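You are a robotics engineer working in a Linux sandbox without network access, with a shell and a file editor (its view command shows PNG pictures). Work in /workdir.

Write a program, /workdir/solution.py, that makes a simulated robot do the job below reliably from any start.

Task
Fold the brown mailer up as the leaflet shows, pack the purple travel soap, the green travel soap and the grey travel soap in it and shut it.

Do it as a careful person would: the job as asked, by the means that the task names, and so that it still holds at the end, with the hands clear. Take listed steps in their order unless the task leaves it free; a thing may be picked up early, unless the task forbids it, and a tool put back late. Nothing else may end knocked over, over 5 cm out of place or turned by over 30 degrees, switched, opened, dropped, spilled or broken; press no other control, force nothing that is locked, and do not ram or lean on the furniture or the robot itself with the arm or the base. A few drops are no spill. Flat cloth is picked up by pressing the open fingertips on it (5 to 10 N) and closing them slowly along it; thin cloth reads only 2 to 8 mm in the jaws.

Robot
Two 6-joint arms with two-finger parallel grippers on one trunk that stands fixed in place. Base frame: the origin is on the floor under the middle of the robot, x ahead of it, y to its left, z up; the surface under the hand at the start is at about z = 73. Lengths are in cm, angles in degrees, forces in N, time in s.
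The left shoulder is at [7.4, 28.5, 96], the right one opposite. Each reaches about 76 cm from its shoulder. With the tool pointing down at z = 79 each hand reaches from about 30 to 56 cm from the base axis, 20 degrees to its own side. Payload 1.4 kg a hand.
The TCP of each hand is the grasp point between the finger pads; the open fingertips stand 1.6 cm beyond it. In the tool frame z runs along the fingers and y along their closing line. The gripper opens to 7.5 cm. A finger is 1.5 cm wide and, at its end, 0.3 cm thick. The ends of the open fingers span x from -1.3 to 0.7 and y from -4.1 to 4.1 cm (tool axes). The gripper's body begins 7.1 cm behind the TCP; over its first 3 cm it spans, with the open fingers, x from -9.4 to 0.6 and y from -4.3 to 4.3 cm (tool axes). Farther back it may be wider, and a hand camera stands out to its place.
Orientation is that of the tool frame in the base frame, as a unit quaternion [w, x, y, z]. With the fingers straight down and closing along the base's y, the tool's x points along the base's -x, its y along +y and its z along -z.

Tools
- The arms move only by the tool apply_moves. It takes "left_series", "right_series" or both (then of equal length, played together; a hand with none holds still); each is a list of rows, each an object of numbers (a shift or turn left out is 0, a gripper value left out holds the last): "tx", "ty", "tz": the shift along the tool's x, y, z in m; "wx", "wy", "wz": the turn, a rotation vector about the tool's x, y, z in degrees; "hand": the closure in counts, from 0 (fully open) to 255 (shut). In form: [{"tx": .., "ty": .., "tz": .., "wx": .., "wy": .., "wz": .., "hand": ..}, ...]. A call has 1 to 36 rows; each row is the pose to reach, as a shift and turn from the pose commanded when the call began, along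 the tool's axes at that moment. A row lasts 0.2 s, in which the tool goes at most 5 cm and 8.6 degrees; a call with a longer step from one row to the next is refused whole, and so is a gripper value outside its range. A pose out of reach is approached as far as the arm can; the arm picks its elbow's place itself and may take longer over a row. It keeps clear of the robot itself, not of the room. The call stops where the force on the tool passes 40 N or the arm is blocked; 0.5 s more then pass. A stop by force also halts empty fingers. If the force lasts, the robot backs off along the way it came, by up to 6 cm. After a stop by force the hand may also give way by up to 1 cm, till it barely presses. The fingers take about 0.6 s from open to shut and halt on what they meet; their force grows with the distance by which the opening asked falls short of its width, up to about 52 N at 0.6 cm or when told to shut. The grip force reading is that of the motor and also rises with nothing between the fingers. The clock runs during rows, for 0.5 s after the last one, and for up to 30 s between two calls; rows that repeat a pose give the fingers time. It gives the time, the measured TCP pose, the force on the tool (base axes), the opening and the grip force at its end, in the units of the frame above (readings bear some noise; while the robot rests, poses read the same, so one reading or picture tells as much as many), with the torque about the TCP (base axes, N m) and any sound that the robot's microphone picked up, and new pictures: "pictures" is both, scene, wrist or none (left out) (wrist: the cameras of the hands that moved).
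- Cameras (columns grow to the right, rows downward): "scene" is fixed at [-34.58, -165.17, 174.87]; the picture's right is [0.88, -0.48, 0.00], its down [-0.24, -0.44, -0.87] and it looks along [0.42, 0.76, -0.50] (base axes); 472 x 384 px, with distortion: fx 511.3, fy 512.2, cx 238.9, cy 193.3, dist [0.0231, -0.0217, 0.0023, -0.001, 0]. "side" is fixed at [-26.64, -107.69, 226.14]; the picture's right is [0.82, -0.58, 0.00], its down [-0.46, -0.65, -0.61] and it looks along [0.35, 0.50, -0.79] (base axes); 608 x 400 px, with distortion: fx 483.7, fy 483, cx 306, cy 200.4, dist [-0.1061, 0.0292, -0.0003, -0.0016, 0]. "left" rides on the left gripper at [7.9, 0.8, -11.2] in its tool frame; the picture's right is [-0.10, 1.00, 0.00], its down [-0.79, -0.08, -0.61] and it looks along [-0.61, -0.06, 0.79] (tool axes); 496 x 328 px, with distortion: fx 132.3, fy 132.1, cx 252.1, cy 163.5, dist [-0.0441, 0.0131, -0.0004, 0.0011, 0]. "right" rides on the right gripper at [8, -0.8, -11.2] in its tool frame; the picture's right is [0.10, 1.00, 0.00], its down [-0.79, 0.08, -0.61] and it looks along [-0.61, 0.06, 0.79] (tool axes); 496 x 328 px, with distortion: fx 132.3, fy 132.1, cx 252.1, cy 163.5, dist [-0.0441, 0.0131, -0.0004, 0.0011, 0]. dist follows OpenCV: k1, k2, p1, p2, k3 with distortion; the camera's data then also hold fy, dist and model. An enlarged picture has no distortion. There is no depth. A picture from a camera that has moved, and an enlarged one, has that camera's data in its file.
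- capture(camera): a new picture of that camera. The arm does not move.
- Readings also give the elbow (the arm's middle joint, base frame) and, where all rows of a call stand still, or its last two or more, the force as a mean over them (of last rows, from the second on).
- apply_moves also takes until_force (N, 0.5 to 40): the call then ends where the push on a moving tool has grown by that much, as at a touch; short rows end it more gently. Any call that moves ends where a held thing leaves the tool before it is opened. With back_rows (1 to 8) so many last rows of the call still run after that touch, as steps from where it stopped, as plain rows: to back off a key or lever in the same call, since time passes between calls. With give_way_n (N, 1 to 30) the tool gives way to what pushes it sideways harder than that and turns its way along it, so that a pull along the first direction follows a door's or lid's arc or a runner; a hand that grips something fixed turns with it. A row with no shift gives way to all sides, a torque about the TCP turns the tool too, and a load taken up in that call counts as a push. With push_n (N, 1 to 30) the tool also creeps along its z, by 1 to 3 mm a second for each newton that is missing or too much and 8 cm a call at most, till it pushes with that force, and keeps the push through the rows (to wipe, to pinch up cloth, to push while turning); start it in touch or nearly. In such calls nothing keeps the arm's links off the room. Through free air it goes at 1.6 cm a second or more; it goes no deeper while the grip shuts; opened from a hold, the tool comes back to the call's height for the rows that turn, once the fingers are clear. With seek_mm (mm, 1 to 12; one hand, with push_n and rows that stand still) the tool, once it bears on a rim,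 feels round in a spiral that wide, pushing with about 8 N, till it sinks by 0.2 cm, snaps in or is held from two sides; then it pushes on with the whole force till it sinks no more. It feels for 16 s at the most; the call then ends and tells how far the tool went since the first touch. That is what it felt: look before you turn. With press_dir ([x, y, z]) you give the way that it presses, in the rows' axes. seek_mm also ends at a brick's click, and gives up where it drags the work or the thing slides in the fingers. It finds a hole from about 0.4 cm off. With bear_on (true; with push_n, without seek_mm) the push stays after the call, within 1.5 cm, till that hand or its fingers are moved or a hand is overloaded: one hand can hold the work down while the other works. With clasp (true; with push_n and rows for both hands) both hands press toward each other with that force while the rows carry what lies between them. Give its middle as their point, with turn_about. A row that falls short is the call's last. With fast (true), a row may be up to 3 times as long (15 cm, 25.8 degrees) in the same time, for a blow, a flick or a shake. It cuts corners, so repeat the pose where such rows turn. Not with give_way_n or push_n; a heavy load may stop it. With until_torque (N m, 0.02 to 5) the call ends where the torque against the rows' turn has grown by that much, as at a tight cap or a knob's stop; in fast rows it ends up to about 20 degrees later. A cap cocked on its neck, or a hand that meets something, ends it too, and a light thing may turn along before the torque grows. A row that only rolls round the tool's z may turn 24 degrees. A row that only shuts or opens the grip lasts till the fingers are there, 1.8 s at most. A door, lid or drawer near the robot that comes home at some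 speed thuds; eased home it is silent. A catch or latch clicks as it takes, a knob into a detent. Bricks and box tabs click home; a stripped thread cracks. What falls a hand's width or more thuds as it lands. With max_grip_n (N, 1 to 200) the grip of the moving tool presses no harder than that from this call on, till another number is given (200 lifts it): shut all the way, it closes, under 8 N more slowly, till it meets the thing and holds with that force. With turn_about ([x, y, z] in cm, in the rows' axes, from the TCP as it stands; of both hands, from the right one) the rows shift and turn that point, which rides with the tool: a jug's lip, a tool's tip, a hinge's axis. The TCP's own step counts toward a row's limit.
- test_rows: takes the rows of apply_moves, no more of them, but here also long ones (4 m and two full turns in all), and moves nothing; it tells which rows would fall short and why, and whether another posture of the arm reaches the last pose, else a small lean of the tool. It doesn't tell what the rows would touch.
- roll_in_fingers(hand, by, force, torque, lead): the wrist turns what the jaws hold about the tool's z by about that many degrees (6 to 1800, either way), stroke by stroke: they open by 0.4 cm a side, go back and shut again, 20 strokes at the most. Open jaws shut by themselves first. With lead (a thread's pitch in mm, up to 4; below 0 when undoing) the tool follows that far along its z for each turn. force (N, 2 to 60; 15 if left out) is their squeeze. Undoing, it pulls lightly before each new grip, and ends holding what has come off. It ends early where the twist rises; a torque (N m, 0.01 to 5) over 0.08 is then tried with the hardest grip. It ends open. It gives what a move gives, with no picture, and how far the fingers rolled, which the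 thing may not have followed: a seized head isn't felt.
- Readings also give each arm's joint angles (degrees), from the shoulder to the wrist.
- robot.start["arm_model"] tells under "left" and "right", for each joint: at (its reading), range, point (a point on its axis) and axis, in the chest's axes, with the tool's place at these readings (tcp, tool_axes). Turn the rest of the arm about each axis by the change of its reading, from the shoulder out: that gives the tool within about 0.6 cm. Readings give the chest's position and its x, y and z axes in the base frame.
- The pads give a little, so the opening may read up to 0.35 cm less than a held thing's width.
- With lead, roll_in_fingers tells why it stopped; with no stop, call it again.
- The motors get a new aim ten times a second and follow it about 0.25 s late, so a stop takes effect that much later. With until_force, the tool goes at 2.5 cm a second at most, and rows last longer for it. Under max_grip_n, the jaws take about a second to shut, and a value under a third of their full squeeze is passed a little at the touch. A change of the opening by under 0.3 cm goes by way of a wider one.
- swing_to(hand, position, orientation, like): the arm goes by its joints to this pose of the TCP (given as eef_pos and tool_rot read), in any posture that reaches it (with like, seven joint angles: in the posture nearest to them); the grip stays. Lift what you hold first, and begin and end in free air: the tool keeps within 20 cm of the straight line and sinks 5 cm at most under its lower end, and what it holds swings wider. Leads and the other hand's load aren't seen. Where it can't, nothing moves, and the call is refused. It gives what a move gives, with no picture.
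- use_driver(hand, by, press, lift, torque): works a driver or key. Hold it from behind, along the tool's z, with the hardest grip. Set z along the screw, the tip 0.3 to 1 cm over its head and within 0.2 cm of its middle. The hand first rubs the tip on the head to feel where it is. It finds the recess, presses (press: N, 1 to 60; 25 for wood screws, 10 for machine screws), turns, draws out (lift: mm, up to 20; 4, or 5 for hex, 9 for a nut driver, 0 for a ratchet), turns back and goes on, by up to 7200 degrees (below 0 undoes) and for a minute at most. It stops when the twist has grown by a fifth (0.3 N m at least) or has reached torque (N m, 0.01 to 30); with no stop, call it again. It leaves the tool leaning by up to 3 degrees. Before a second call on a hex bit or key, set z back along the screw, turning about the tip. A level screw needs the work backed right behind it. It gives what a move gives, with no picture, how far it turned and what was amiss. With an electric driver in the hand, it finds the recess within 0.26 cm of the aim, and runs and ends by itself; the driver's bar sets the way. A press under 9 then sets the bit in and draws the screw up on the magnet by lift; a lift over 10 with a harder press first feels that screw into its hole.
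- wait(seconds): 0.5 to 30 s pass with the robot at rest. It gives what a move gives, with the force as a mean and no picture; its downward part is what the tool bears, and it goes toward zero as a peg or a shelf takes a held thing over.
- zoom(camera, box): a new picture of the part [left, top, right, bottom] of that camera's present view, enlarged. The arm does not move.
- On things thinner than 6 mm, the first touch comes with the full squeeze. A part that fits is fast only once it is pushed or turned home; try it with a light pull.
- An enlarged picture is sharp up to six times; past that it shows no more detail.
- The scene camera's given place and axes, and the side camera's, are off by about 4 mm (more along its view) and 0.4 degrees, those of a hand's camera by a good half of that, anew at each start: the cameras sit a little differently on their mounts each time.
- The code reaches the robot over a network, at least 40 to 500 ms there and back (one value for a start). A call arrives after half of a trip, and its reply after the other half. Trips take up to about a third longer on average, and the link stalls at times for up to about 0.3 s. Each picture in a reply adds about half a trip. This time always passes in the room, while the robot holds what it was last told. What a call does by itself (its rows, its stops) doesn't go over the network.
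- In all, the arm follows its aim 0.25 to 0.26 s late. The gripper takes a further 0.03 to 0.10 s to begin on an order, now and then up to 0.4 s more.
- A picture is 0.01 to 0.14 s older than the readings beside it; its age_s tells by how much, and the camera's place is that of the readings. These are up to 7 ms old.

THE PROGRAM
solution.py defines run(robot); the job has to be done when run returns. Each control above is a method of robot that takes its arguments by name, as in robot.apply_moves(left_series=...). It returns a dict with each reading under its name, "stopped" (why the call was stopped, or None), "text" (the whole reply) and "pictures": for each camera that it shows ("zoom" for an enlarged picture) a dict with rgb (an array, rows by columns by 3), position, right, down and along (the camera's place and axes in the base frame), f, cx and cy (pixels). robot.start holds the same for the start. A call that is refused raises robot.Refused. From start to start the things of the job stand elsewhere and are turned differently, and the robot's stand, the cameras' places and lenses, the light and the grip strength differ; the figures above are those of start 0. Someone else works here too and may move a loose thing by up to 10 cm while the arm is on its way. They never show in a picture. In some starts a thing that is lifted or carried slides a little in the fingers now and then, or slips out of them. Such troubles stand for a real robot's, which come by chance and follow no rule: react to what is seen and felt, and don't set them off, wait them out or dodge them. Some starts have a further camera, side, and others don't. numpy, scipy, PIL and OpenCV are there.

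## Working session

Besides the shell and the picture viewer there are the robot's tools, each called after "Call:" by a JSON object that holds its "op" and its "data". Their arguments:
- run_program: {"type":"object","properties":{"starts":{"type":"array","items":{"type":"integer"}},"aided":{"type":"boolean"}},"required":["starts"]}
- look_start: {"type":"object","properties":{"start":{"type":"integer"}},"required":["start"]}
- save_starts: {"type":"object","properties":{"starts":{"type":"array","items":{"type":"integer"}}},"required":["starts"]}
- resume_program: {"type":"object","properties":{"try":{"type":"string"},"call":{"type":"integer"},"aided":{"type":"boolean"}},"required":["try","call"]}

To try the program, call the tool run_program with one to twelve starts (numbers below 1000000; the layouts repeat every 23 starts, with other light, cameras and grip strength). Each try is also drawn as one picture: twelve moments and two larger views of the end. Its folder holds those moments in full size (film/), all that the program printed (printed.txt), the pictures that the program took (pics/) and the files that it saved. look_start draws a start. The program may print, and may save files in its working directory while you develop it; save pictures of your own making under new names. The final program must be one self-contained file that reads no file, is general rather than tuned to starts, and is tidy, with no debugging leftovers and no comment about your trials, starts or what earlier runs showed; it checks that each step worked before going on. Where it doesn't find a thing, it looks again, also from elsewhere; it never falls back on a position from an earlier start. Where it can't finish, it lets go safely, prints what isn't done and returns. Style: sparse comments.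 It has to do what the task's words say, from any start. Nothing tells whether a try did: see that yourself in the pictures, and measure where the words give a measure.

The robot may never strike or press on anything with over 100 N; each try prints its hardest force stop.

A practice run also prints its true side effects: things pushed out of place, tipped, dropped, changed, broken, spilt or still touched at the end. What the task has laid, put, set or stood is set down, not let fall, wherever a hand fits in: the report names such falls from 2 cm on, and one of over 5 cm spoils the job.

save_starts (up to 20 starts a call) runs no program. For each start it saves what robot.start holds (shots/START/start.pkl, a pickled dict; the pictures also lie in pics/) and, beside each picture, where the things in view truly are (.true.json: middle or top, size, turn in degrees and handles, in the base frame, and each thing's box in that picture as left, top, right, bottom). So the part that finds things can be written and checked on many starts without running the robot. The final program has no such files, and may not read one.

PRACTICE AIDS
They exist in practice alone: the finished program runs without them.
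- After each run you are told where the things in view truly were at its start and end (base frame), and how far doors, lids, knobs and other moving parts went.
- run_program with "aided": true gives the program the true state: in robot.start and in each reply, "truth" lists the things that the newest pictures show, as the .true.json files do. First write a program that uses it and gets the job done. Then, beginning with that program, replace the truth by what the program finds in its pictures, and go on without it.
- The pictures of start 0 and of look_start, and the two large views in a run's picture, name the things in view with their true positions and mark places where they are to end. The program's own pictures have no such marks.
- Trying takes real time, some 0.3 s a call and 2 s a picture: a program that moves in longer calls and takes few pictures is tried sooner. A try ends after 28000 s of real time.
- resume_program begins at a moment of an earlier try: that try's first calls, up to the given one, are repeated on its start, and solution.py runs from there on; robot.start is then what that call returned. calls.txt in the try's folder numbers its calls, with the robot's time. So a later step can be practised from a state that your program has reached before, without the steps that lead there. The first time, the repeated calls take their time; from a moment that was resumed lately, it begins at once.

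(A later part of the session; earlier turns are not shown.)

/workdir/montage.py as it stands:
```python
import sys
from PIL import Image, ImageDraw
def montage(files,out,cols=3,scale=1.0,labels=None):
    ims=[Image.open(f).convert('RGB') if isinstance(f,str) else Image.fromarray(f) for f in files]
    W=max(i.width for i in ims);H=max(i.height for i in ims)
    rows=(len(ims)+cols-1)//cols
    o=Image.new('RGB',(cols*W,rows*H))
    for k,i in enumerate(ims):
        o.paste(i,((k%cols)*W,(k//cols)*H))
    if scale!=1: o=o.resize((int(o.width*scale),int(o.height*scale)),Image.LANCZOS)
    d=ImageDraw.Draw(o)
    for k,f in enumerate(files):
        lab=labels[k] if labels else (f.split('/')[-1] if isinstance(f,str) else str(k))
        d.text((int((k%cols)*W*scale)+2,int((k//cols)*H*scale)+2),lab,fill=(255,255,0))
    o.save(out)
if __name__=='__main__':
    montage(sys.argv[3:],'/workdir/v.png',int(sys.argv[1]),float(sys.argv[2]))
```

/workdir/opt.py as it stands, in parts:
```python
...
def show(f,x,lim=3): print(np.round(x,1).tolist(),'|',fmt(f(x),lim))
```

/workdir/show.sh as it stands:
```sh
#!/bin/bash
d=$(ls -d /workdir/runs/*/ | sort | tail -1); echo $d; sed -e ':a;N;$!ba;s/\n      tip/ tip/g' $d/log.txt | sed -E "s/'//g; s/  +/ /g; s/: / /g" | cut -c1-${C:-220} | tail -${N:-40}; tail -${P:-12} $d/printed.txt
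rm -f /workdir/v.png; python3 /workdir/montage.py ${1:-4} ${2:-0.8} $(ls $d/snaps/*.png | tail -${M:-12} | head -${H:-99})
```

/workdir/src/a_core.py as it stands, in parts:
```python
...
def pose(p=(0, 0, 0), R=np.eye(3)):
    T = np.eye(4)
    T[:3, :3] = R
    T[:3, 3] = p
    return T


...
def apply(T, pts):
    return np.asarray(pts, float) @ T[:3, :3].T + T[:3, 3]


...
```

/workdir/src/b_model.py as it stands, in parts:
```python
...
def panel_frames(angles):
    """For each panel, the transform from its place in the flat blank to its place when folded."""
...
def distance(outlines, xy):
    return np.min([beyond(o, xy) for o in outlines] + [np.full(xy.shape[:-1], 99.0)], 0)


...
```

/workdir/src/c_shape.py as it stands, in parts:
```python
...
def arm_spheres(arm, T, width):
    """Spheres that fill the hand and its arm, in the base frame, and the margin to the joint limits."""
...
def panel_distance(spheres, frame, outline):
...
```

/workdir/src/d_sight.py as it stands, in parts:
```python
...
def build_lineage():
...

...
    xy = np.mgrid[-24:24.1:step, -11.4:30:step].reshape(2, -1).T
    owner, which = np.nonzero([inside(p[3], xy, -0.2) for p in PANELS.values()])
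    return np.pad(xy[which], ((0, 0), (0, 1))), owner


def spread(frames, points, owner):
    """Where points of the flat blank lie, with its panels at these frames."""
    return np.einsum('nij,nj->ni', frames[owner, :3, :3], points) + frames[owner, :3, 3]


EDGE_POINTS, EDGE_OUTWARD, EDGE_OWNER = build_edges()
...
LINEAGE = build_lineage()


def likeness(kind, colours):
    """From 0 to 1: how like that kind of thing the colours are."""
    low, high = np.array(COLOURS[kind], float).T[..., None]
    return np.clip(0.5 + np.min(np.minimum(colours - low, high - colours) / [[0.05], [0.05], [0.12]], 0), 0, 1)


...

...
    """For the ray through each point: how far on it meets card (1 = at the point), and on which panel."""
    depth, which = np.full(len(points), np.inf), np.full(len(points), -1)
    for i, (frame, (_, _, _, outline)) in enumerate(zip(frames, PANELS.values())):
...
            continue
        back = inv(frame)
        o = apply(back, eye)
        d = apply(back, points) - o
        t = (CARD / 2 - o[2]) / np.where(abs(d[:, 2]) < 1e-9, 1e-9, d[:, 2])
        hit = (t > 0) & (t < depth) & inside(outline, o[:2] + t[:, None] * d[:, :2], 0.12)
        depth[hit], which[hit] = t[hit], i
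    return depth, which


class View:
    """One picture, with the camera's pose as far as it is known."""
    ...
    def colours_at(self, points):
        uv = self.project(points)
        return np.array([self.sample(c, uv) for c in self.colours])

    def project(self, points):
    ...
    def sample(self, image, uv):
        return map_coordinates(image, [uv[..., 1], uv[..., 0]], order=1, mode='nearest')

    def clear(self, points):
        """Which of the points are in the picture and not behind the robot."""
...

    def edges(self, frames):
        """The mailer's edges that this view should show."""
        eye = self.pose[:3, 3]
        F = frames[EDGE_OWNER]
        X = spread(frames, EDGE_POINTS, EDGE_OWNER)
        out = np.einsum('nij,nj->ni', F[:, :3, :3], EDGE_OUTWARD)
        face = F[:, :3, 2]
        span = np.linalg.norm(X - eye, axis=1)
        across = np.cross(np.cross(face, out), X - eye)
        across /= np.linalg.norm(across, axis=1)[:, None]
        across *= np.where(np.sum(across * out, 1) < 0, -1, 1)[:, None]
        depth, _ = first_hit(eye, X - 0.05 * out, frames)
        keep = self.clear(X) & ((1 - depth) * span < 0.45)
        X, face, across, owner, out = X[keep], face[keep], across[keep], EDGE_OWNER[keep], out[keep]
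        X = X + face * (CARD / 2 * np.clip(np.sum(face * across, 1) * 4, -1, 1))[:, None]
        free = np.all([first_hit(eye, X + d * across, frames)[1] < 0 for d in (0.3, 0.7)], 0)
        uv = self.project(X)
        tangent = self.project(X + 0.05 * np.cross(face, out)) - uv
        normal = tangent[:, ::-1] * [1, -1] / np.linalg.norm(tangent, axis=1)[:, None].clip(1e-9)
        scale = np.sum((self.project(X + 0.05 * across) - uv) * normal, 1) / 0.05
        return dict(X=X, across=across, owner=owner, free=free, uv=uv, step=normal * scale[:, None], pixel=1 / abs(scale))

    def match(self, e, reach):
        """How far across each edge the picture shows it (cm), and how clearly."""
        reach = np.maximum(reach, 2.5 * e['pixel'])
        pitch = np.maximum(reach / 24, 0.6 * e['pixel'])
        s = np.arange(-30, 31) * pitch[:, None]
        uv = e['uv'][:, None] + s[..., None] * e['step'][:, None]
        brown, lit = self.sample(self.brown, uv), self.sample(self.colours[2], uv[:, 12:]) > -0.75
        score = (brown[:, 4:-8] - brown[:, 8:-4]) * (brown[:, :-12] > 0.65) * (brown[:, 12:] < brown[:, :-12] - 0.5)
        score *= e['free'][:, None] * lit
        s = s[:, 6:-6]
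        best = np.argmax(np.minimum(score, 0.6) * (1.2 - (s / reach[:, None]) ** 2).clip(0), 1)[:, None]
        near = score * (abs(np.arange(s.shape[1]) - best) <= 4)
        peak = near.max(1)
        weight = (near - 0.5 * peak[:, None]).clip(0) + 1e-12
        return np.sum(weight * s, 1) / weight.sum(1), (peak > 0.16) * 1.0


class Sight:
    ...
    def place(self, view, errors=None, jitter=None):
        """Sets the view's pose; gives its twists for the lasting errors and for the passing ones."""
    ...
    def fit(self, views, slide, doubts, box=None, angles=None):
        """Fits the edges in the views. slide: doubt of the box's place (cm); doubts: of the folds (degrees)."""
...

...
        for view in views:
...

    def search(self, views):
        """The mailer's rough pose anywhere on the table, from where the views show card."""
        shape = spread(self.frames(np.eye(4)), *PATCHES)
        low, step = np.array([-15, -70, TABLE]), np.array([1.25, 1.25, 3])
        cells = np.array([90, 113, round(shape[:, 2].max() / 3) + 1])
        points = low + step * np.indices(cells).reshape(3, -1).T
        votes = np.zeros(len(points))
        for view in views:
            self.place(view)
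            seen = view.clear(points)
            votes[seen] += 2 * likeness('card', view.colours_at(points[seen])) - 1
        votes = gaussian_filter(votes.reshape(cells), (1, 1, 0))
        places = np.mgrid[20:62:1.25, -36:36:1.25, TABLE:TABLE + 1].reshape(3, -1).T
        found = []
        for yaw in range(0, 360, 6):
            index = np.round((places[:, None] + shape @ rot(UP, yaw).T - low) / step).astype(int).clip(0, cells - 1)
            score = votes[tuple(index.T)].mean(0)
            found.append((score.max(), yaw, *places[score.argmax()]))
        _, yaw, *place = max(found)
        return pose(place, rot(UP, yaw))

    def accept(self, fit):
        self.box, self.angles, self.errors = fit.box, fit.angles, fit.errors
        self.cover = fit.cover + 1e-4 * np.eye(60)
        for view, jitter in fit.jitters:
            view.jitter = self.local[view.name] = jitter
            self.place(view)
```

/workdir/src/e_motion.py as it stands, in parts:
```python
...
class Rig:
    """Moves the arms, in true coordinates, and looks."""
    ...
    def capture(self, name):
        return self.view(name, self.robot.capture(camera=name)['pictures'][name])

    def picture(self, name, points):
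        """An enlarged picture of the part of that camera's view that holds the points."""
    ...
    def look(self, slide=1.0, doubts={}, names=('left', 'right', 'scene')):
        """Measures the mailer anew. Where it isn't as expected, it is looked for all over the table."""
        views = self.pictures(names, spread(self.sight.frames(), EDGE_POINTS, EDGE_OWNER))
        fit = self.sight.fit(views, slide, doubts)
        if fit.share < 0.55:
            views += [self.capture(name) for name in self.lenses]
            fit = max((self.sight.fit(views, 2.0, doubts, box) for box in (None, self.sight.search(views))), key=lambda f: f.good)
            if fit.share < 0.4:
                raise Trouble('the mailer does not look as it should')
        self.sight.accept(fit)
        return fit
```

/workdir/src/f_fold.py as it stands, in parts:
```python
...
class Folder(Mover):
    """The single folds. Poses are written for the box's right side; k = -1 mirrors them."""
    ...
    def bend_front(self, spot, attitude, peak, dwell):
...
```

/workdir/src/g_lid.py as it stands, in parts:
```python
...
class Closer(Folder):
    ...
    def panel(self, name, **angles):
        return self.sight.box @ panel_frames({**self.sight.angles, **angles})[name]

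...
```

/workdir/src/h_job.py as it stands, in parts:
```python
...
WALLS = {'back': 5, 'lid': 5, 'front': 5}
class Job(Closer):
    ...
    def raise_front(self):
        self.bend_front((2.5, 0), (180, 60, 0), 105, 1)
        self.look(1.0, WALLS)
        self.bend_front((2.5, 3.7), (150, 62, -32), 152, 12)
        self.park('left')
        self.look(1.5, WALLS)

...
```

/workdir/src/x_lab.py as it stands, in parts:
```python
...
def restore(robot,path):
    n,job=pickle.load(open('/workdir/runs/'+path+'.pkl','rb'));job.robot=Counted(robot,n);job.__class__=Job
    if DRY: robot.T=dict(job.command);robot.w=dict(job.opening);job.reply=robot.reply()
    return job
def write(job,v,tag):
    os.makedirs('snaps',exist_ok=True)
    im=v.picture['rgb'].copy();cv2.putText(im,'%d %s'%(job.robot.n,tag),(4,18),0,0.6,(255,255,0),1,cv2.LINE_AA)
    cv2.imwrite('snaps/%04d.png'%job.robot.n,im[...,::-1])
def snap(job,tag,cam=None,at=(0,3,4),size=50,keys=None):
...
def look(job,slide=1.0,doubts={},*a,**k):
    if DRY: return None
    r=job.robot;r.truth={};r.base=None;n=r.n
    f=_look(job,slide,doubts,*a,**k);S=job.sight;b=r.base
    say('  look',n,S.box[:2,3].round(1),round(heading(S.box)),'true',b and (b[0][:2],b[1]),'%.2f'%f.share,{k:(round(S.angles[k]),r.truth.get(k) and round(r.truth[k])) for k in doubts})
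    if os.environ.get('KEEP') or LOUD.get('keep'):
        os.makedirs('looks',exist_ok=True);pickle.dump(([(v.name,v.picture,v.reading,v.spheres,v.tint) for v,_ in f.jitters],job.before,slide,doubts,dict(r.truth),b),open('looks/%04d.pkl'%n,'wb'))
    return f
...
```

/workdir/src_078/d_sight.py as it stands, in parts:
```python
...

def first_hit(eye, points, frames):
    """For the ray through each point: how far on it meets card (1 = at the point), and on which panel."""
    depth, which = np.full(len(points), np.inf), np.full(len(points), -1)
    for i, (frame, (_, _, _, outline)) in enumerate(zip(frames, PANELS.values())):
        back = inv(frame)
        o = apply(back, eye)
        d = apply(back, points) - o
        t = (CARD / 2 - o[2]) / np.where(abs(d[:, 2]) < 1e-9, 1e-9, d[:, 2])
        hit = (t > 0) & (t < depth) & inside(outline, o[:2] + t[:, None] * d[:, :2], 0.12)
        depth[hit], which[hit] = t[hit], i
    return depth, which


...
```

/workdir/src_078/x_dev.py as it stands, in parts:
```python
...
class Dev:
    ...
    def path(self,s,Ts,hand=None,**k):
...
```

```bash
cd /workdir; M=16 N=60 C=250 ./show.sh 4 0.7
```

```text
/workdir/runs/087_start9/
== next start_front 92 t 145.6
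 look 96 [43.4 7.8] -164 true ([42.9, 7.5], -164.0) 0.90 {front (0, 0.0)}
 look 123 [43.1 8.2] -164 true ([42.8, 7.9], -164.0) 0.78 {front (39, 37)}
# 127 start_front ([42.8, 7.9], -164.0, 0) {front 37}
== next raise_back 127 t 200.1
 look 157 [43.1 8.2] -163 true ([42.8, 8.3], -163.0) 0.60 {back (82, 80), lid (-14, -12), front (30, 29)}
# 161 raise_back ([42.8, 8.3], -163.0, 0) {lid -12, back 80, ear_bR -2, ear_bL -2, front 29}
== next raise_front 161 t 275.6
 look 176 [43. 8.2] -163 true ([42.9, 8.3], -163.0) 0.70 {back (81, 80), lid (-13, -12), front (57, 56)}
 look 201 [43.1 8.2] -163 true ([42.9, 8.3], -163.0) 0.81 {back (81, 80), lid (-13, -12), front (89, 91)}
# 205 raise_front ([42.9, 8.3], -163.0, 0) {lid -12, back 80, front 91, ear_bR -2, ear_fR -25, ear_bL -2}
== next ears_left 205 t 352.7
 look 211 [40.5 0.2] -90 true ([40.1, 0.2], -90.0) 0.80 {back (79, 79), lid (-11, -12), front (90, 90)}
 look 229 [41.7 -0.5] -92 true ([41.3, -0.6], -92.0) 0.80 {back (73, 72), lid (-13, -12), front (80, 89), ear_fL (93, -3), ear_bL (64, 72)}
# 233 ears_left ([41.3, -0.6], -92.0, 0) {ear_bL 72, ear_fL -3, back 72, front 89, lid -12}
== next ears_right 233 t 403.5
 look 239 [41.4 0.2] -91 true ([41.1, -0.2], -92.0) 0.74 {back (74, 72), lid (-14, -12), front (87, 88)}
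# 256 ears_right ([41.1, 1.0], -89.0, 0) {front 89, ear_fL -3, ear_bR 71, ear_fR -25, ear_bL 72, back 68}
== next outer_right 256 t 450.5
 look 266 [40.7 1.2] -89 true ([40.3, 0.7], -89.0) 0.71 {back (70, None), lid (-15, None), front (86, 84), outerR (38, 38)}
# 270 outer_right ([40.3, 0.7], -89.0, 0) {innerR -2, outerR 38, ear_fR -26, ear_bR 71, ear_fL -2, front 84}
== next outer_left 270 t 473.8
 look 276 [40.8 -0.6] -90 true ([40.4, -0.3], -89.0) 0.64 {back (70, 69), lid (-13, -12), front (90, 89)}
 look 289 [41.2 -2.8] -95 true ([40.9, -3.1], -95.0) 0.68 {back (73, 72), lid (-13, -12), front (81, 80), outerR (35, 34), outerL (52, 0)}
# 293 outer_left ([40.9, -3.1], -95.0, 0) {innerL 2, front 80, topL 57, ear_fR -26, ear_fL -3, back 72, ear_bR 71, outerR 34, lid -12}
== next lock_left 293 t 509.5
 look 298 [41.6 -2.9] -96 true ([41.3, -3.1], -96.0) 0.65 {back (87, 85), lid (-14, None), front (81, 80), outerR (35, 34), outerL (61, None)}
    self.roll_side(-1)
    ~~~~~~~~~~~~~~^^^^
  File "/workdir/src/f_fold.py", line 246, in roll_side
    self.clamp_side(k)
    ~~~~~~~~~~~~~~~^^^
  File "/workdir/src/f_fold.py", line 256, in clamp_side
    self.bear_on_side(k, 0, 0, 200)
    ~~~~~~~~~~~~~~~~~^^^^^^^^^^^^^^
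  File "/workdir/src/f_fold.py", line 252, in bear_on_side
    self.clicks += self.reply['text'].count('click')
    ^^^^^^^^^^^
AttributeError: 'Job' object has no attribute 'clicks'
```

View /workdir/v.png

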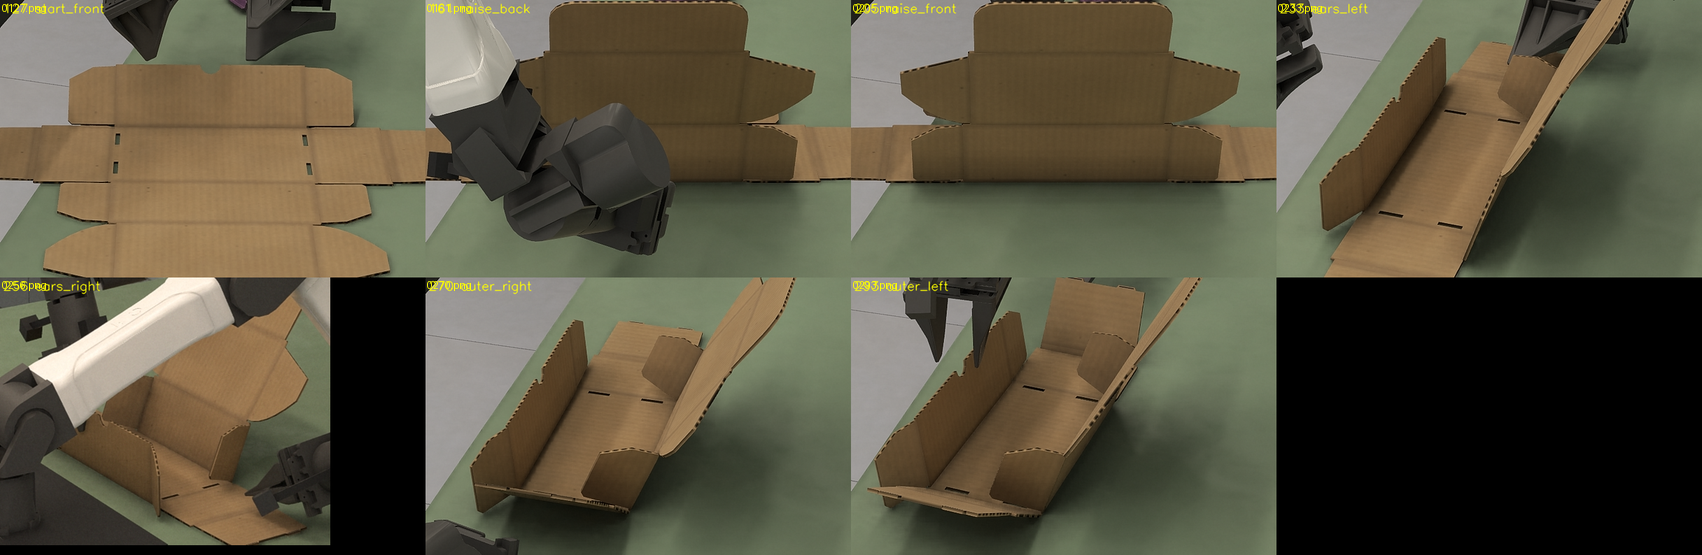

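```bash
cd /workdir; python3 - <<'E'
s=open('src/d_sight.py').read()
s=s.replace("PATCHES = build_patches()\n","PATCHES, FINE_PATCHES = build_patches(2.4), build_patches(0.8)\n").replace("def build_patches(step=2.4):","def build_patches(step):")
s=s.replace('''def first_hit(eye, points, frames):
    """For the ray through each point: how far on it meets card (1 = at the point), and on which panel."""
    depth, which = np.full(len(points), np.inf), np.full(len(points), -1)
    for i, (frame, (_, _, _, outline)) in enumerate(zip(frames, PANELS.values())):
''','''def first_hit(eye, points, frames, without=()):
    """For the ray through each point: how far on it meets card (1 = at the point), and on which panel."""
    depth, which = np.full(len(points), np.inf), np.full(len(points), -1)
    for i, (frame, (_, _, _, outline)) in enumerate(zip(frames, PANELS.values())):
        if i in without:
            continue
''')
s=s.replace('''    def search(self, views):''','''    def scan(self, views, hinge, tries):
        """For each angle of this fold: the card (cm2) that the views show where it would add to the outline, less what they don't."""
        moved = np.nonzero(LINEAGE[:, HINGES.index(hinge)])[0]
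        points, owner = (a[np.isin(FINE_PATCHES[1], moved)] for a in FINE_PATCHES)
        frames = np.array([self.frames(angles={**self.angles, hinge: angle}) for angle in tries])
        X = np.concatenate([spread(F, points, owner) for F in frames])
        normal, score = frames[:, owner, :3, 2].reshape(-1, 3), np.zeros(len(X))
        for view in views:
            ray = X - view.pose[:3, 3]
            seen = view.clear(X) & (first_hit(view.pose[:3, 3], X, frames[0], moved)[1] < 0)
            area = 0.64 * abs(np.sum(normal * ray, 1)) / np.linalg.norm(ray, axis=1)
            score[seen] += area[seen] * (2 * likeness('card', view.colours_at(X[seen])) - 1)
        return score.reshape(len(tries), -1).sum(1)

    def search(self, views):''')
open('src/d_sight.py','w').write(s)
E
cat > t_scan.py <<'E'
import sys,pickle,glob,time
sys.path.insert(0,'/workdir/src')
from x_lab import *
def load(f):
    V,S,slide,doubts,truth,b=pickle.load(open(f,'rb'));views=[]
    for name,pic,reading,sph,tint in V:
        v=View(name,pic,reading,sph,tint);v.jitter=S.local.get(name,v.jitter);S.place(v);views.append(v)
    return views,S,slide,doubts,truth,b
if __name__=='__main__':
  for f in sys.argv[2:]:
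    views,S,slide,doubts,truth,b=load(f);fit=S.fit(views,slide,doubts);S.accept(fit)
    print(f,[v.name for v in views],round(fit.share,2))
    for h in sys.argv[1].split(','):
        t=time.time();tries=np.arange(-45,136,15);print('  ',h,round(S.angles[h]),'true',truth.get(h),S.scan(views,h,tries).round().astype(int),round(time.time()-t,1))
E
python3 t_scan.py ear_fL,ear_fR,ear_bL,ear_bR,outerL,outerR runs/087_start9/looks/0{201,229,289}.pkl
```

```text
runs/087_start9/looks/0201.pkl ['left', 'right', 'scene'] 0.81
   ear_fL 0 true None [-5 -1  2 -5 -4 -3 -4 -3 -3 -2 -2 -3 -2] 0.0
   ear_fR 0 true -24.8 [ -6  -4  -6  -9  -8 -10 -13   0   0   0   0   0   0] 0.0
   ear_bL -1 true -2.5 [11 12 23 30 27 19 20 19 20 19 18  7  6] 0.0
   ear_bR -1 true -2.5 [21 21 25 24 24 24 22 19 15 16  0  0  0] 0.0
   outerL 1 true None [-62  -3  18  60   5   9   5  15   7   9   5  14  36] 0.0
   outerR 0 true 0.0 [  2   7  33  47  24  24   2   9 -15 -18 -15 -13  -1] 0.0
runs/087_start9/looks/0229.pkl ['left', 'right', 'scene'] 0.8
   ear_fL 93 true -2.9 [-31 -28 -23  -8   3   1   0  -1  -3  -4  -3  -2  -2] 0.0
   ear_fR 1 true None [-20 -14   1   0   0   0   0   0   0   0   0   0   0] 0.0
   ear_bL 64 true 71.7 [-2  3 27 30 34 24 33 28 31 27 31 29 32] 0.0
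   ear_bR -2 true None [12 12 24 48 36 37 20  7  3  5  5  4  8] 0.0
   outerL 0 true 0.0 [ 27  18  94  81  54 -57 -66 -79 -83 -81 -85 -44 -14] 0.0
   outerR 0 true None [ 41  54  67 137 109  36 -20 -35 -35 -36 -35 -34 -28] 0.0
runs/087_start9/looks/0289.pkl ['left', 'right', 'scene'] 0.68
   ear_fL 93 true -2.9 [-8 -2  9 21  3  3  2  2  1  1  1  2  2] 0.0
   ear_fR 85 true -25.6 [0 5 3 1 1 1 1 1 0 0 0 0 0] 0.0
   ear_bL 64 true None [12 11 36 35 27 18 15 11 13 12 15 18 22] 0.0
   ear_bR 67 true 70.9 [-14 -14 -13 -14 -12 -10   3   4   8   0   0   0   0] 0.0
   outerL 52 true 0.2 [-67 -41  -5  18  79  36  24   4   2  -7 -11   2  16] 0.0
   outerR 35 true 34.2 [-22 -30 -17 -34 -55   2  13   8  12 -28 -27 -19 -11] 0.0
```

```bash
cd /workdir; cat > t_pry.py <<'E'
import sys,pickle
sys.path.insert(0,'/workdir/src')
from x_lab import *
n,j=pickle.load(open('runs/087_start9/raise_front.pkl','rb'))
R_=j.arms['right']
def clear(T,fr):
    SR=arm_spheres(R_,T,0)[0];F=panel_frames({**FLAT,'front':fr,'back':80,'lid':-12})
    c={nme:panel_distance(SR,j.sight.box@F[nme],PANELS[nme][3]) for nme in ('front','ear_fR','back','lid','wingR','ear_bR')}
    return {k:(float(v.min().round(1)),int(v.argmin())-len(SR)) for k,v in c.items() if v.min()<2}
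for spot,att,fr in (((2.5,0),(180,60,0),56),((2.5,3.7),(150,62,-32),91)):
    for p in ([*spot,CARD],[spot[0],.8*spot[1],4],[3,.5*spot[1],8],[3,.3*spot[1],11]):
        print(att,p,clear(j.spot(1,np.array(p),att),fr))
    print([ (a,clear(j.spot(1,np.array([*spot,CARD]),att),a).get('ear_fR')) for a in range(60,160,10)])
    print('camera',apply(inv(j.sight.box)@j.spot(1,np.array([*spot,CARD]),att),[8.3,0,-11.7]).round(1))
E
python3 t_pry.py
```

```text
(180, 60, 0) [2.5, 0, 0.3] {}
(180, 60, 0) [2.5, 0.0, 4] {}
(180, 60, 0) [3, 0.0, 8] {}
(180, 60, 0) [3, 0.0, 11] {}
[(60, None), (70, None), (80, None), (90, None), (100, None), (110, (2.0, -14)), (120, (1.5, -14)), (130, (1.5, -14)), (140, (1.9, -14)), (150, None)]
camera [16.2 -0.   7.7]
(150, 62, -32) [2.5, 3.7, 0.3] {'back': (1.2, -137), 'lid': (1.9, -28)}
(150, 62, -32) [2.5, 2.9600000000000004, 4] {}
(150, 62, -32) [3, 1.85, 8] {}
(150, 62, -32) [3, 1.11, 11] {}
[(60, None), (70, None), (80, None), (90, None), (100, None), (110, None), (120, None), (130, None), (140, None), (150, None)]
camera [15.3  1.3  8.7]
```

```bash
cd /workdir; cat > t_over.py <<'E'
from t_scan import *
def overlay(v,S):
    im=v.picture['rgb'].copy()
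    for F,p in zip(S.frames(),PANELS.values()):
        uv=v.project(apply(F,np.pad(p[3],((0,0),(0,1)),constant_values=.15)));cv2.polylines(im,[(uv*8).astype(np.int32)],True,(0,255,255),1,cv2.LINE_AA,3)
    like=likeness('card',v.colours.reshape(3,-1)).reshape(im.shape[:2]);im[...,0]=np.clip(im[...,0]+60*like,0,255)
    return cv2.resize(im,(496,360))
if __name__=='__main__':
  rows=[]
  for f in sys.argv[1:]:
    views,S,slide,doubts,truth,b=load(f);fit=S.fit(views,slide,doubts);S.accept(fit)
    rows.append(np.hstack(([overlay(v,S) for v in views]+[np.zeros((360,496,3),np.uint8)]*3)[:3]))
  cv2.imwrite('v.png',np.vstack(rows)[...,::-1])
E
python3 t_over.py runs/087_start9/looks/0{201,229,289}.pkl
```

```text
(no output)
```

View /workdir/v.png

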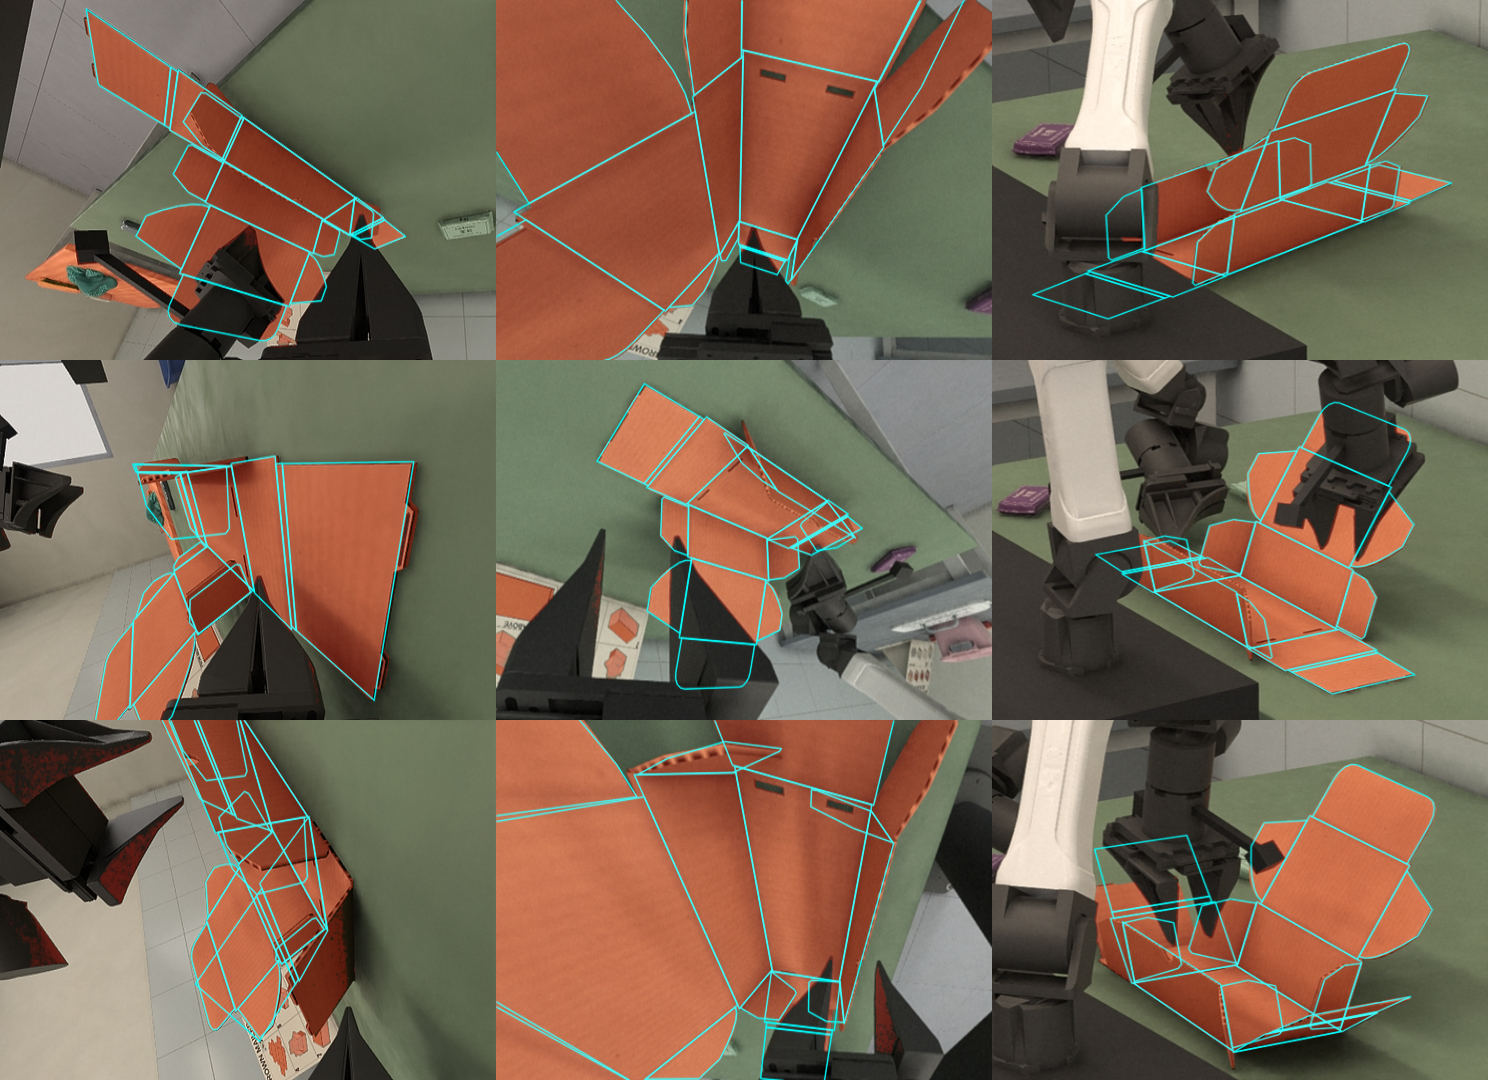

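```bash
cd /workdir; python3 - <<'E'
s=open('src/d_sight.py').read()
a=s.index("    def scan(self");b=s.index("    def search(self")
s=s[:a]+'''    def scan(self, views, hinge, tries):
        """For each angle of this fold: the length (cm) of moved edges that the views show, less that which they don't."""
        moved = LINEAGE[EDGE_OWNER, HINGES.index(hinge)] * CUT > 0
        score = np.zeros(len(tries))
        for i, angle in enumerate(tries):
            frames = self.frames(angles={**self.angles, hinge: angle})
            score[i] = sum(view.contrast(view.edges(frames, moved)) for view in views)
        return score

'''+s[b:]
s=s.replace("PATCHES, FINE_PATCHES = build_patches(2.4), build_patches(0.8)\n","PATCHES = build_patches()\n").replace("def build_patches(step):","def build_patches(step=2.4):")
s=s.replace("def first_hit(eye, points, frames, without=()):","def first_hit(eye, points, frames):").replace("        if i in without:\n            continue\n","")
s=s.replace("LINEAGE = build_lineage()\n","LINEAGE = build_lineage()\nCUT = distance([p[3] for p in PANELS.values()], EDGE_POINTS + 0.05 * EDGE_OUTWARD) > 0\n")
s=s.replace('''    def edges(self, frames):
        """The mailer's edges that this view should show."""
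        eye = self.pose[:3, 3]
        F = frames[EDGE_OWNER]
        X = spread(frames, EDGE_POINTS, EDGE_OWNER)
        out = np.einsum('nij,nj->ni', F[:, :3, :3], EDGE_OUTWARD)
''','''    def edges(self, frames, which=slice(None)):
        """The mailer's edges that this view should show."""
        eye, owner = self.pose[:3, 3], EDGE_OWNER[which]
        F = frames[owner]
        X = spread(frames, EDGE_POINTS[which], owner)
        out = np.einsum('nij,nj->ni', F[:, :3, :3], EDGE_OUTWARD[which])
''').replace("across[keep], EDGE_OWNER[keep], out[keep]","across[keep], owner[keep], out[keep]")
s=s.replace('''    def match(self, e, reach):''','''    def contrast(self, e):
        """How well the picture bears these edges out, by its changes of light and colour across them."""
        pitch = np.maximum(0.07, 0.8 * e['pixel'])[:, None]
        across = (np.arange(-7, 5) * pitch)[..., None] * e['step'][:, None]
        side = e['step'][:, ::-1] * [1, -1]
        uv = e['uv'][:, None, None] + across[:, :, None] + np.array([-0.3, 0, 0.3])[:, None] * side[:, None, None]
        light, brown = (self.sample(image, uv).mean(2) for image in (self.colours[2], self.brown))
        change = (abs(light[:, 3:] - light[:, :-3]) + 0.3 * abs(brown[:, 3:] - brown[:, :-3])).max(1)
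        card = brown[:, :4].max(1) > 0.65
        return 0.6 * np.sum((np.clip(change / 0.1, 0, 2) * card - 1) * np.minimum(1, 0.12 / e['pixel']))

    def match(self, e, reach):''')
open('src/d_sight.py','w').write(s)
s=open('t_scan.py').read()
s=s.replace("tries=np.arange(-45,136,15);print('  ',h,round(S.angles[h]),'true',truth.get(h),S.scan(views,h,tries).round().astype(int),round(time.time()-t,1))",
"tries=np.arange(-40,111,3.);sc=S.scan(views,h,tries);pk=[i for i in np.argsort(-sc) if sc[i]>=sc[max(0,i-3):i+4].max()][:3];print('  ',h,round(S.angles[h]),'true',truth.get(h),[(int(tries[i]),round(sc[i])) for i in pk],'at fit',S.scan(views,h,[S.angles[h]]).round(),round(time.time()-t,1))")
open('t_scan.py','w').write(s)
E
python3 t_scan.py ear_fL,ear_fR,ear_bL,ear_bR,outerL,outerR runs/087_start9/looks/0{201,229,239,266,289}.pkl
```

```text
runs/087_start9/looks/0201.pkl ['left', 'right', 'scene'] 0.81
   ear_fL 0 true None [(-10, 12), (-25, 11), (110, 1)] at fit [5.] 0.4
   ear_fR 0 true -24.8 [(-31, 15), (-1, 2), (110, -9)] at fit [1.] 0.4
   ear_bL -1 true -2.5 [(2, 28), (50, 5), (38, 5)] at fit [28.] 0.4
   ear_bR -1 true -2.5 [(-1, 28), (86, -2), (104, -3)] at fit [28.] 0.4
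   outerL 1 true None [(2, 38), (62, 0), (89, -1)] at fit [34.] 0.5
   outerR 0 true 0.0 [(2, 38), (92, -27), (110, -34)] at fit [38.] 0.5
runs/087_start9/looks/0229.pkl ['left', 'right', 'scene'] 0.8
   ear_fL 93 true -2.9 [(17, 20), (2, 15), (59, 0)] at fit [-3.] 0.4
   ear_fR 1 true None [(-19, 17), (71, -5), (95, -5)] at fit [6.] 0.4
   ear_bL 64 true 71.7 [(71, 32), (35, 23), (-25, 13)] at fit [31.] 0.4
   ear_bR -2 true None [(-7, 26), (62, -8), (107, -13)] at fit [26.] 0.4
   outerL 0 true 0.0 [(-1, 33), (20, -5), (50, -37)] at fit [33.] 0.5
   outerR 0 true None [(-1, 68), (95, -26), (26, -33)] at fit [69.] 0.5
runs/087_start9/looks/0239.pkl ['left', 'right', 'scene'] 0.74
   ear_fL 93 true -2.9 [(14, 16), (-1, 15), (53, 0)] at fit [-3.] 0.4
   ear_fR 1 true -24.7 [(-25, 17), (-10, 7), (68, -2)] at fit [1.] 0.4
   ear_bL 64 true 71.6 [(74, 38), (-25, 9)] at fit [35.] 0.4
   ear_bR -1 true None [(-1, 32), (65, -11), (80, -11)] at fit [32.] 0.4
   outerL 0 true 1.2 [(-1, 9), (80, 4), (62, 4)] at fit [9.] 0.5
   outerR 1 true 0.2 [(2, 83), (95, -4), (74, -13)] at fit [80.] 0.5
runs/087_start9/looks/0266.pkl ['left', 'right', 'scene'] 0.71
   ear_fL 93 true -2.3 [(-4, 1), (92, -10), (29, -11)] at fit [-10.] 0.4
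   ear_fR 85 true -25.7 [(-28, 33), (8, 9), (50, 3)] at fit [-9.] 0.4
   ear_bL 64 true None [(74, 23), (-34, -2)] at fit [22.] 0.4
   ear_bR 66 true 71.1 [(74, 16), (41, 16), (-28, 2)] at fit [14.] 0.4
   outerL 0 true 0.2 [(2, 18), (-19, -27), (-40, -29)] at fit [17.] 0.5
   outerR 38 true 37.7 [(38, 86), (-19, -25), (95, -31)] at fit [86.] 0.5
runs/087_start9/looks/0289.pkl ['left', 'right', 'scene'] 0.68
   ear_fL 93 true -2.9 [(-7, 36), (62, 1), (110, 0)] at fit [-1.] 0.4
   ear_fR 85 true -25.6 [(-25, 21), (80, 0), (101, 0)] at fit [-1.] 0.4
   ear_bL 64 true None [(68, 20), (50, 19), (-28, 6)] at fit [21.] 0.4
   ear_bR 67 true 70.9 [(71, 21), (38, 5), (2, -11)] at fit [20.] 0.4
   outerL 52 true 0.2 [(26, 8), (14, 3), (71, -13)] at fit [-16.] 0.5
   outerR 35 true 34.2 [(35, 47), (-19, -7), (86, -11)] at fit [48.] 0.5
```

```bash
cd /workdir; python3 t_scan.py ear_fR runs/087_start9/looks/0{123,157,176}.pkl; python3 - <<'E'
s=open('src/d_sight.py').read()
s=s.replace('''    def scan(self, views, hinge, tries):
        """For each angle of this fold: the length (cm) of moved edges that the views show, less that which they don't."""
        moved = LINEAGE[EDGE_OWNER, HINGES.index(hinge)] * CUT > 0
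        score = np.zeros(len(tries))
        for i, angle in enumerate(tries):
            frames = self.frames(angles={**self.angles, hinge: angle})
            score[i] = sum(view.contrast(view.edges(frames, moved)) for view in views)
        return score
''','''    def scan(self, views, fit, hinge):
        """The angle of this fold, from all that it can have, whose edges the views show best."""
        moved = LINEAGE[EDGE_OWNER, HINGES.index(hinge)] * CUT > 0
        tries = np.r_[fit.angles[hinge], -45:125:3]
        score = [sum(view.contrast(view.edges(frames, moved)) for view in views)
                 for frames in (self.frames(fit.box, {**fit.angles, hinge: angle}) for angle in tries)]
        score = score - np.minimum(abs(tries - tries[0]) / 3, 5)
        return tries[score.argmax()]
''')
open('src/d_sight.py','w').write(s)
s=open('src/e_motion.py').read()
s=s.replace('''        if fit.share < 0.55:
            views += [self.capture(name) for name in self.lenses]''','''        folded = [hinge for hinge, doubt in doubts.items() if doubt >= 10]
        if folded:
            for hinge in folded:
                fit.angles[hinge] = self.sight.scan(views, fit, hinge)
            doubts = {**doubts, **dict.fromkeys(folded, 2)}
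            self.sight.angles.update({hinge: fit.angles[hinge] for hinge in folded})
            fit = self.sight.fit(views, slide, doubts)
        if fit.share < 0.55:
            views += [self.capture(name) for name in self.lenses]''')
open('src/e_motion.py','w').write(s)
s=open('src/x_lab.py').read()
s=s.replace("job.__class__=Job\n","job.__class__=Job;job.clicks=0\n")
open('src/x_lab.py','w').write(s)
E
cat > solution.py <<'E'
import sys
sys.path.insert(0,'/workdir/src')
from x_lab import *
def run(robot):
    LOUD.update(mark=False,note=False,keep=True)
    j=restore(robot,'087_start9/raise_front')
    import x_lab
    _p=Folder.press
    def press(s,side,st,*a,**k):
        r=_p(s,side,st,*a,**k)
        if len(st)==1 and s.robot.n%2: snap(s,'bend','side' if 'side' in s.fixed else None,size=40,keys=['front','ear_fR'])
        return r
    Folder.press=press
    j.raise_front()
E
```

```text
runs/087_start9/looks/0123.pkl ['left', 'right', 'scene'] 0.78
   ear_fR 0 true 0.8 [(5, 8), (35, -8), (62, -10)] at fit [6.] 0.4
runs/087_start9/looks/0157.pkl ['left', 'right', 'scene'] 0.6
   ear_fR 0 true 0.8 [(-1, 4), (92, -9), (-34, -10)] at fit [4.] 0.4
runs/087_start9/looks/0176.pkl ['left', 'right', 'scene'] 0.7
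   ear_fR 0 true 0.8 [(2, 2), (80, -7)] at fit [2.] 0.4
```

```bash
cd /workdir; cat > solution.py <<'E'
import sys
sys.path.insert(0,'/workdir/src')
from x_lab import *
def run(robot):
    LOUD.update(mark=False,note=False,keep=True)
    j=restore(robot,'087_start9/raise_front')
    j.bend_front((2.5, 0), (180, 60, 0), 105, 1);j.look(1.0,WALLS)
    _p=Rig.play
    def pl(s,*a,**k):
        r=_p(s,*a,**k)
        snap(s,'m',['right','left'][s.robot.n//2%2],at=(10,-2,3),size=20,keys=['front','ear_fR'])
        return r
    Rig.play=pl
    j.bend_front((2.5, 3.7), (150, 62, -32), 152, 1)
E
```

```text
(no output)
```

Call:
{"op": "resume_program", "data": {"try": "087_start9", "call": 161, "aided": true}}

```text
start 9: the program ran to its end; ended at 338 s after 55 calls; force stops 0; side effects: none; picture: runs/088_start9/film.png
truly, at the start (base frame, cm): brown mailer middle [40.8, -7.6, 73.1], turned -79.0 degrees; travel soap middle [39.0, 35.2, 73.9], turned 40.0 degrees; brown mailer inside top [41.2, -7.5, 73.3], turned -79.0 degrees; travel soap middle [69.3, 23.9, 73.9], turned 89.0 degrees; travel soap middle [38.2, -40.2, 73.9], turned -176.0 degrees; brown mailer right front ear middle [34.5, -21.5, 73.1], turned to -0.0 degrees (shut 90.0, open 0.0); brown mailer front wall middle [32.0, -9.3, 73.1], turned to -0.0 degrees (shut 90.0, open 0.0); brown mailer right outer wall middle [43.6, -21.3, 73.1], turned to -0.0 degrees (shut 90.0, open 0.0); brown mailer right wall top middle [44.4, -25.2, 73.1], turned to 0.0 degrees (shut 90.0, open 0.0); brown mailer left inner wall middle [36.6, 13.9, 73.1], turned to 0.0 degrees (shut 90.0, open 0.0); brown mailer left wall top middle [37.3, 10.1, 73.1], turned to 0.0 degrees (shut 90.0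, open 0.0); brown mailer left outer wall middle [38.1, 6.2, 73.1], turned to -0.0 degrees (shut 90.0, open 0.0); brown mailer left front ear middle [29.7, 2.9, 73.1], turned to -0.0 degrees (shut 90.0, open 0.0); brown mailer right inner wall middle [45.1, -29.1, 73.1], turned to 0.0 degrees (shut 90.0, open 0.0); brown mailer right back ear middle [52.0, -18.0, 73.1], turned to 0.0 degrees (shut 90.0, open 0.0); brown mailer back wall middle [49.7, -5.8, 73.1], turned to -0.0 degrees (shut 90.0, open 0.0)
truly, at the end (base frame, cm): brown mailer middle [42.9, 8.3, 73.1], turned -163.0 degrees; travel soap middle [39.7, 46.0, 73.9], turned 41.0 degrees; brown mailer inside top [43.0, 7.9, 73.3], turned -163.0 degrees; travel soap middle [65.1, 32.6, 73.9], turned 88.0 degrees; travel soap middle [38.6, -48.2, 73.9], turned -175.0 degrees; brown mailer lid middle [45.3, 0.1, 85.2], turned to -12.2 degrees (shut 90.0, open 0.0); brown mailer front wall middle [41.2, 13.8, 76.8], turned to 85.5 degrees (shut 90.0, open 0.0); brown mailer back wall middle [44.6, 2.5, 76.8], turned to 80.1 degrees (shut 90.0, open 0.0); brown mailer right lid wing middle [33.9, -3.3, 85.1], turned to 0.2 degrees (shut 90.0, open 0.0); brown mailer left front ear middle [52.9, 17.8, 76.6], turned to -12.7 degrees (shut 90.0, open 0.0); brown mailer right back ear middle [32.7, -1.1, 76.6], turned to -2.5 degrees (shut 90.0, open 0.0); brown mailer right front ear middle [29.3, 10.7, 76.6], turned to -12.7 degrees (shut 90.0, open 0.0); brown mailer tuck flap middle [46.3, -3.1, 93.1], turned to -1.3 degrees (shut 90.0, open 0.0); brown mailer right outer wall middle [29.4, 4.3, 73.2], turned to 0.0 degrees (shut 90.0, open 0.0); brown mailer left lid wing middle [56.7, 3.5, 85.1], turned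 to 0.3 degrees (shut 90.0, open 0.0); brown mailer right wall top middle [25.6, 3.1, 73.2], turned to -0.1 degrees (shut 90.0, open 0.0)
truly, parts that move: brown mailer right front ear turns from 90 (shut) to 0 (open) degrees: -0 at the start, -29 to 0.8 on the way, -12.7 at the end; brown mailer front wall turns from 90 (shut) to 0 (open) degrees: -0 at the start, -0 to 147.7 on the way, 85.5 at the end; brown mailer right outer wall turns from 90 (shut) to 0 (open) degrees: -0 at the start, -0 to 0.5 on the way, 0 at the end; brown mailer right wall top turns from 90 (shut) to 0 (open) degrees: 0 at the start, -0.1 to 0 on the way, -0.1 at the end; brown mailer left inner wall turns from 90 (shut) to 0 (open) degrees: 0 at the start, -0.1 to 0 on the way, -0.1 at the end; brown mailer left wall top turns from 90 (shut) to 0 (open) degrees: 0 at the start, 0 to 0.1 on the way, 0.1 at the end; brown mailer left outer wall turns from 90 (shut) to 0 (open) degrees: -0 at the start, -0 to 0.5 on the way, 0 at the end; brown mailer left front ear turns from 90 (shut) to 0 (open) degrees: -0 at the start, -29 to 0.4 on the way, -12.7 at the end
```

```bash
cd /workdir; M=20 N=60 C=250 ./show.sh 5 0.55
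```

```text
/workdir/runs/088_start9/
 look 176 [43. 8.4] -163 true ([42.8, 8.3], -163.0) 0.74 {back (80, 80), lid (-12, -12), front (58, 57)}
# 181 m ([42.8, 8.3], -163.0, 0) {front 57}
# 183 m ([42.8, 8.3], -163.0, 0) {front 57}
# 185 m ([42.8, 8.3], -163.0, 0) {front 57}
# 187 m ([42.8, 8.3], -163.0, 0) {front 57}
# 189 m ([42.8, 8.3], -163.0, 0) {front 61}
# 191 m ([42.8, 8.3], -163.0, 0) {front 68}
# 193 m ([42.8, 8.3], -163.0, 0) {front 78}
# 195 m ([42.8, 8.3], -163.0, 0) {front 89}
# 197 m ([42.8, 8.3], -163.0, 0) {front 100}
# 199 m ([42.8, 8.3], -163.0, 0) {front 112}
# 201 m ([42.8, 8.3], -163.0, 0) {front 126}
# 202 m None {}
# 203 m None {}
# 205 m ([42.8, 8.3], -163.0, 0) {front 143, ear_fR -16}
# 206 m None {}
# 207 m None {}
# 209 m ([42.8, 8.3], -163.0, 0) {front 148, ear_fR -28}
# 212 m ([42.8, 8.3], -163.0, 0) {front 86, ear_fR -13}
# 214 m ([42.8, 8.3], -163.0, 0) {front 86, ear_fR -13}
# 216 m ([42.9, 8.3], -163.0, 0) {front 86, ear_fR -13}
```

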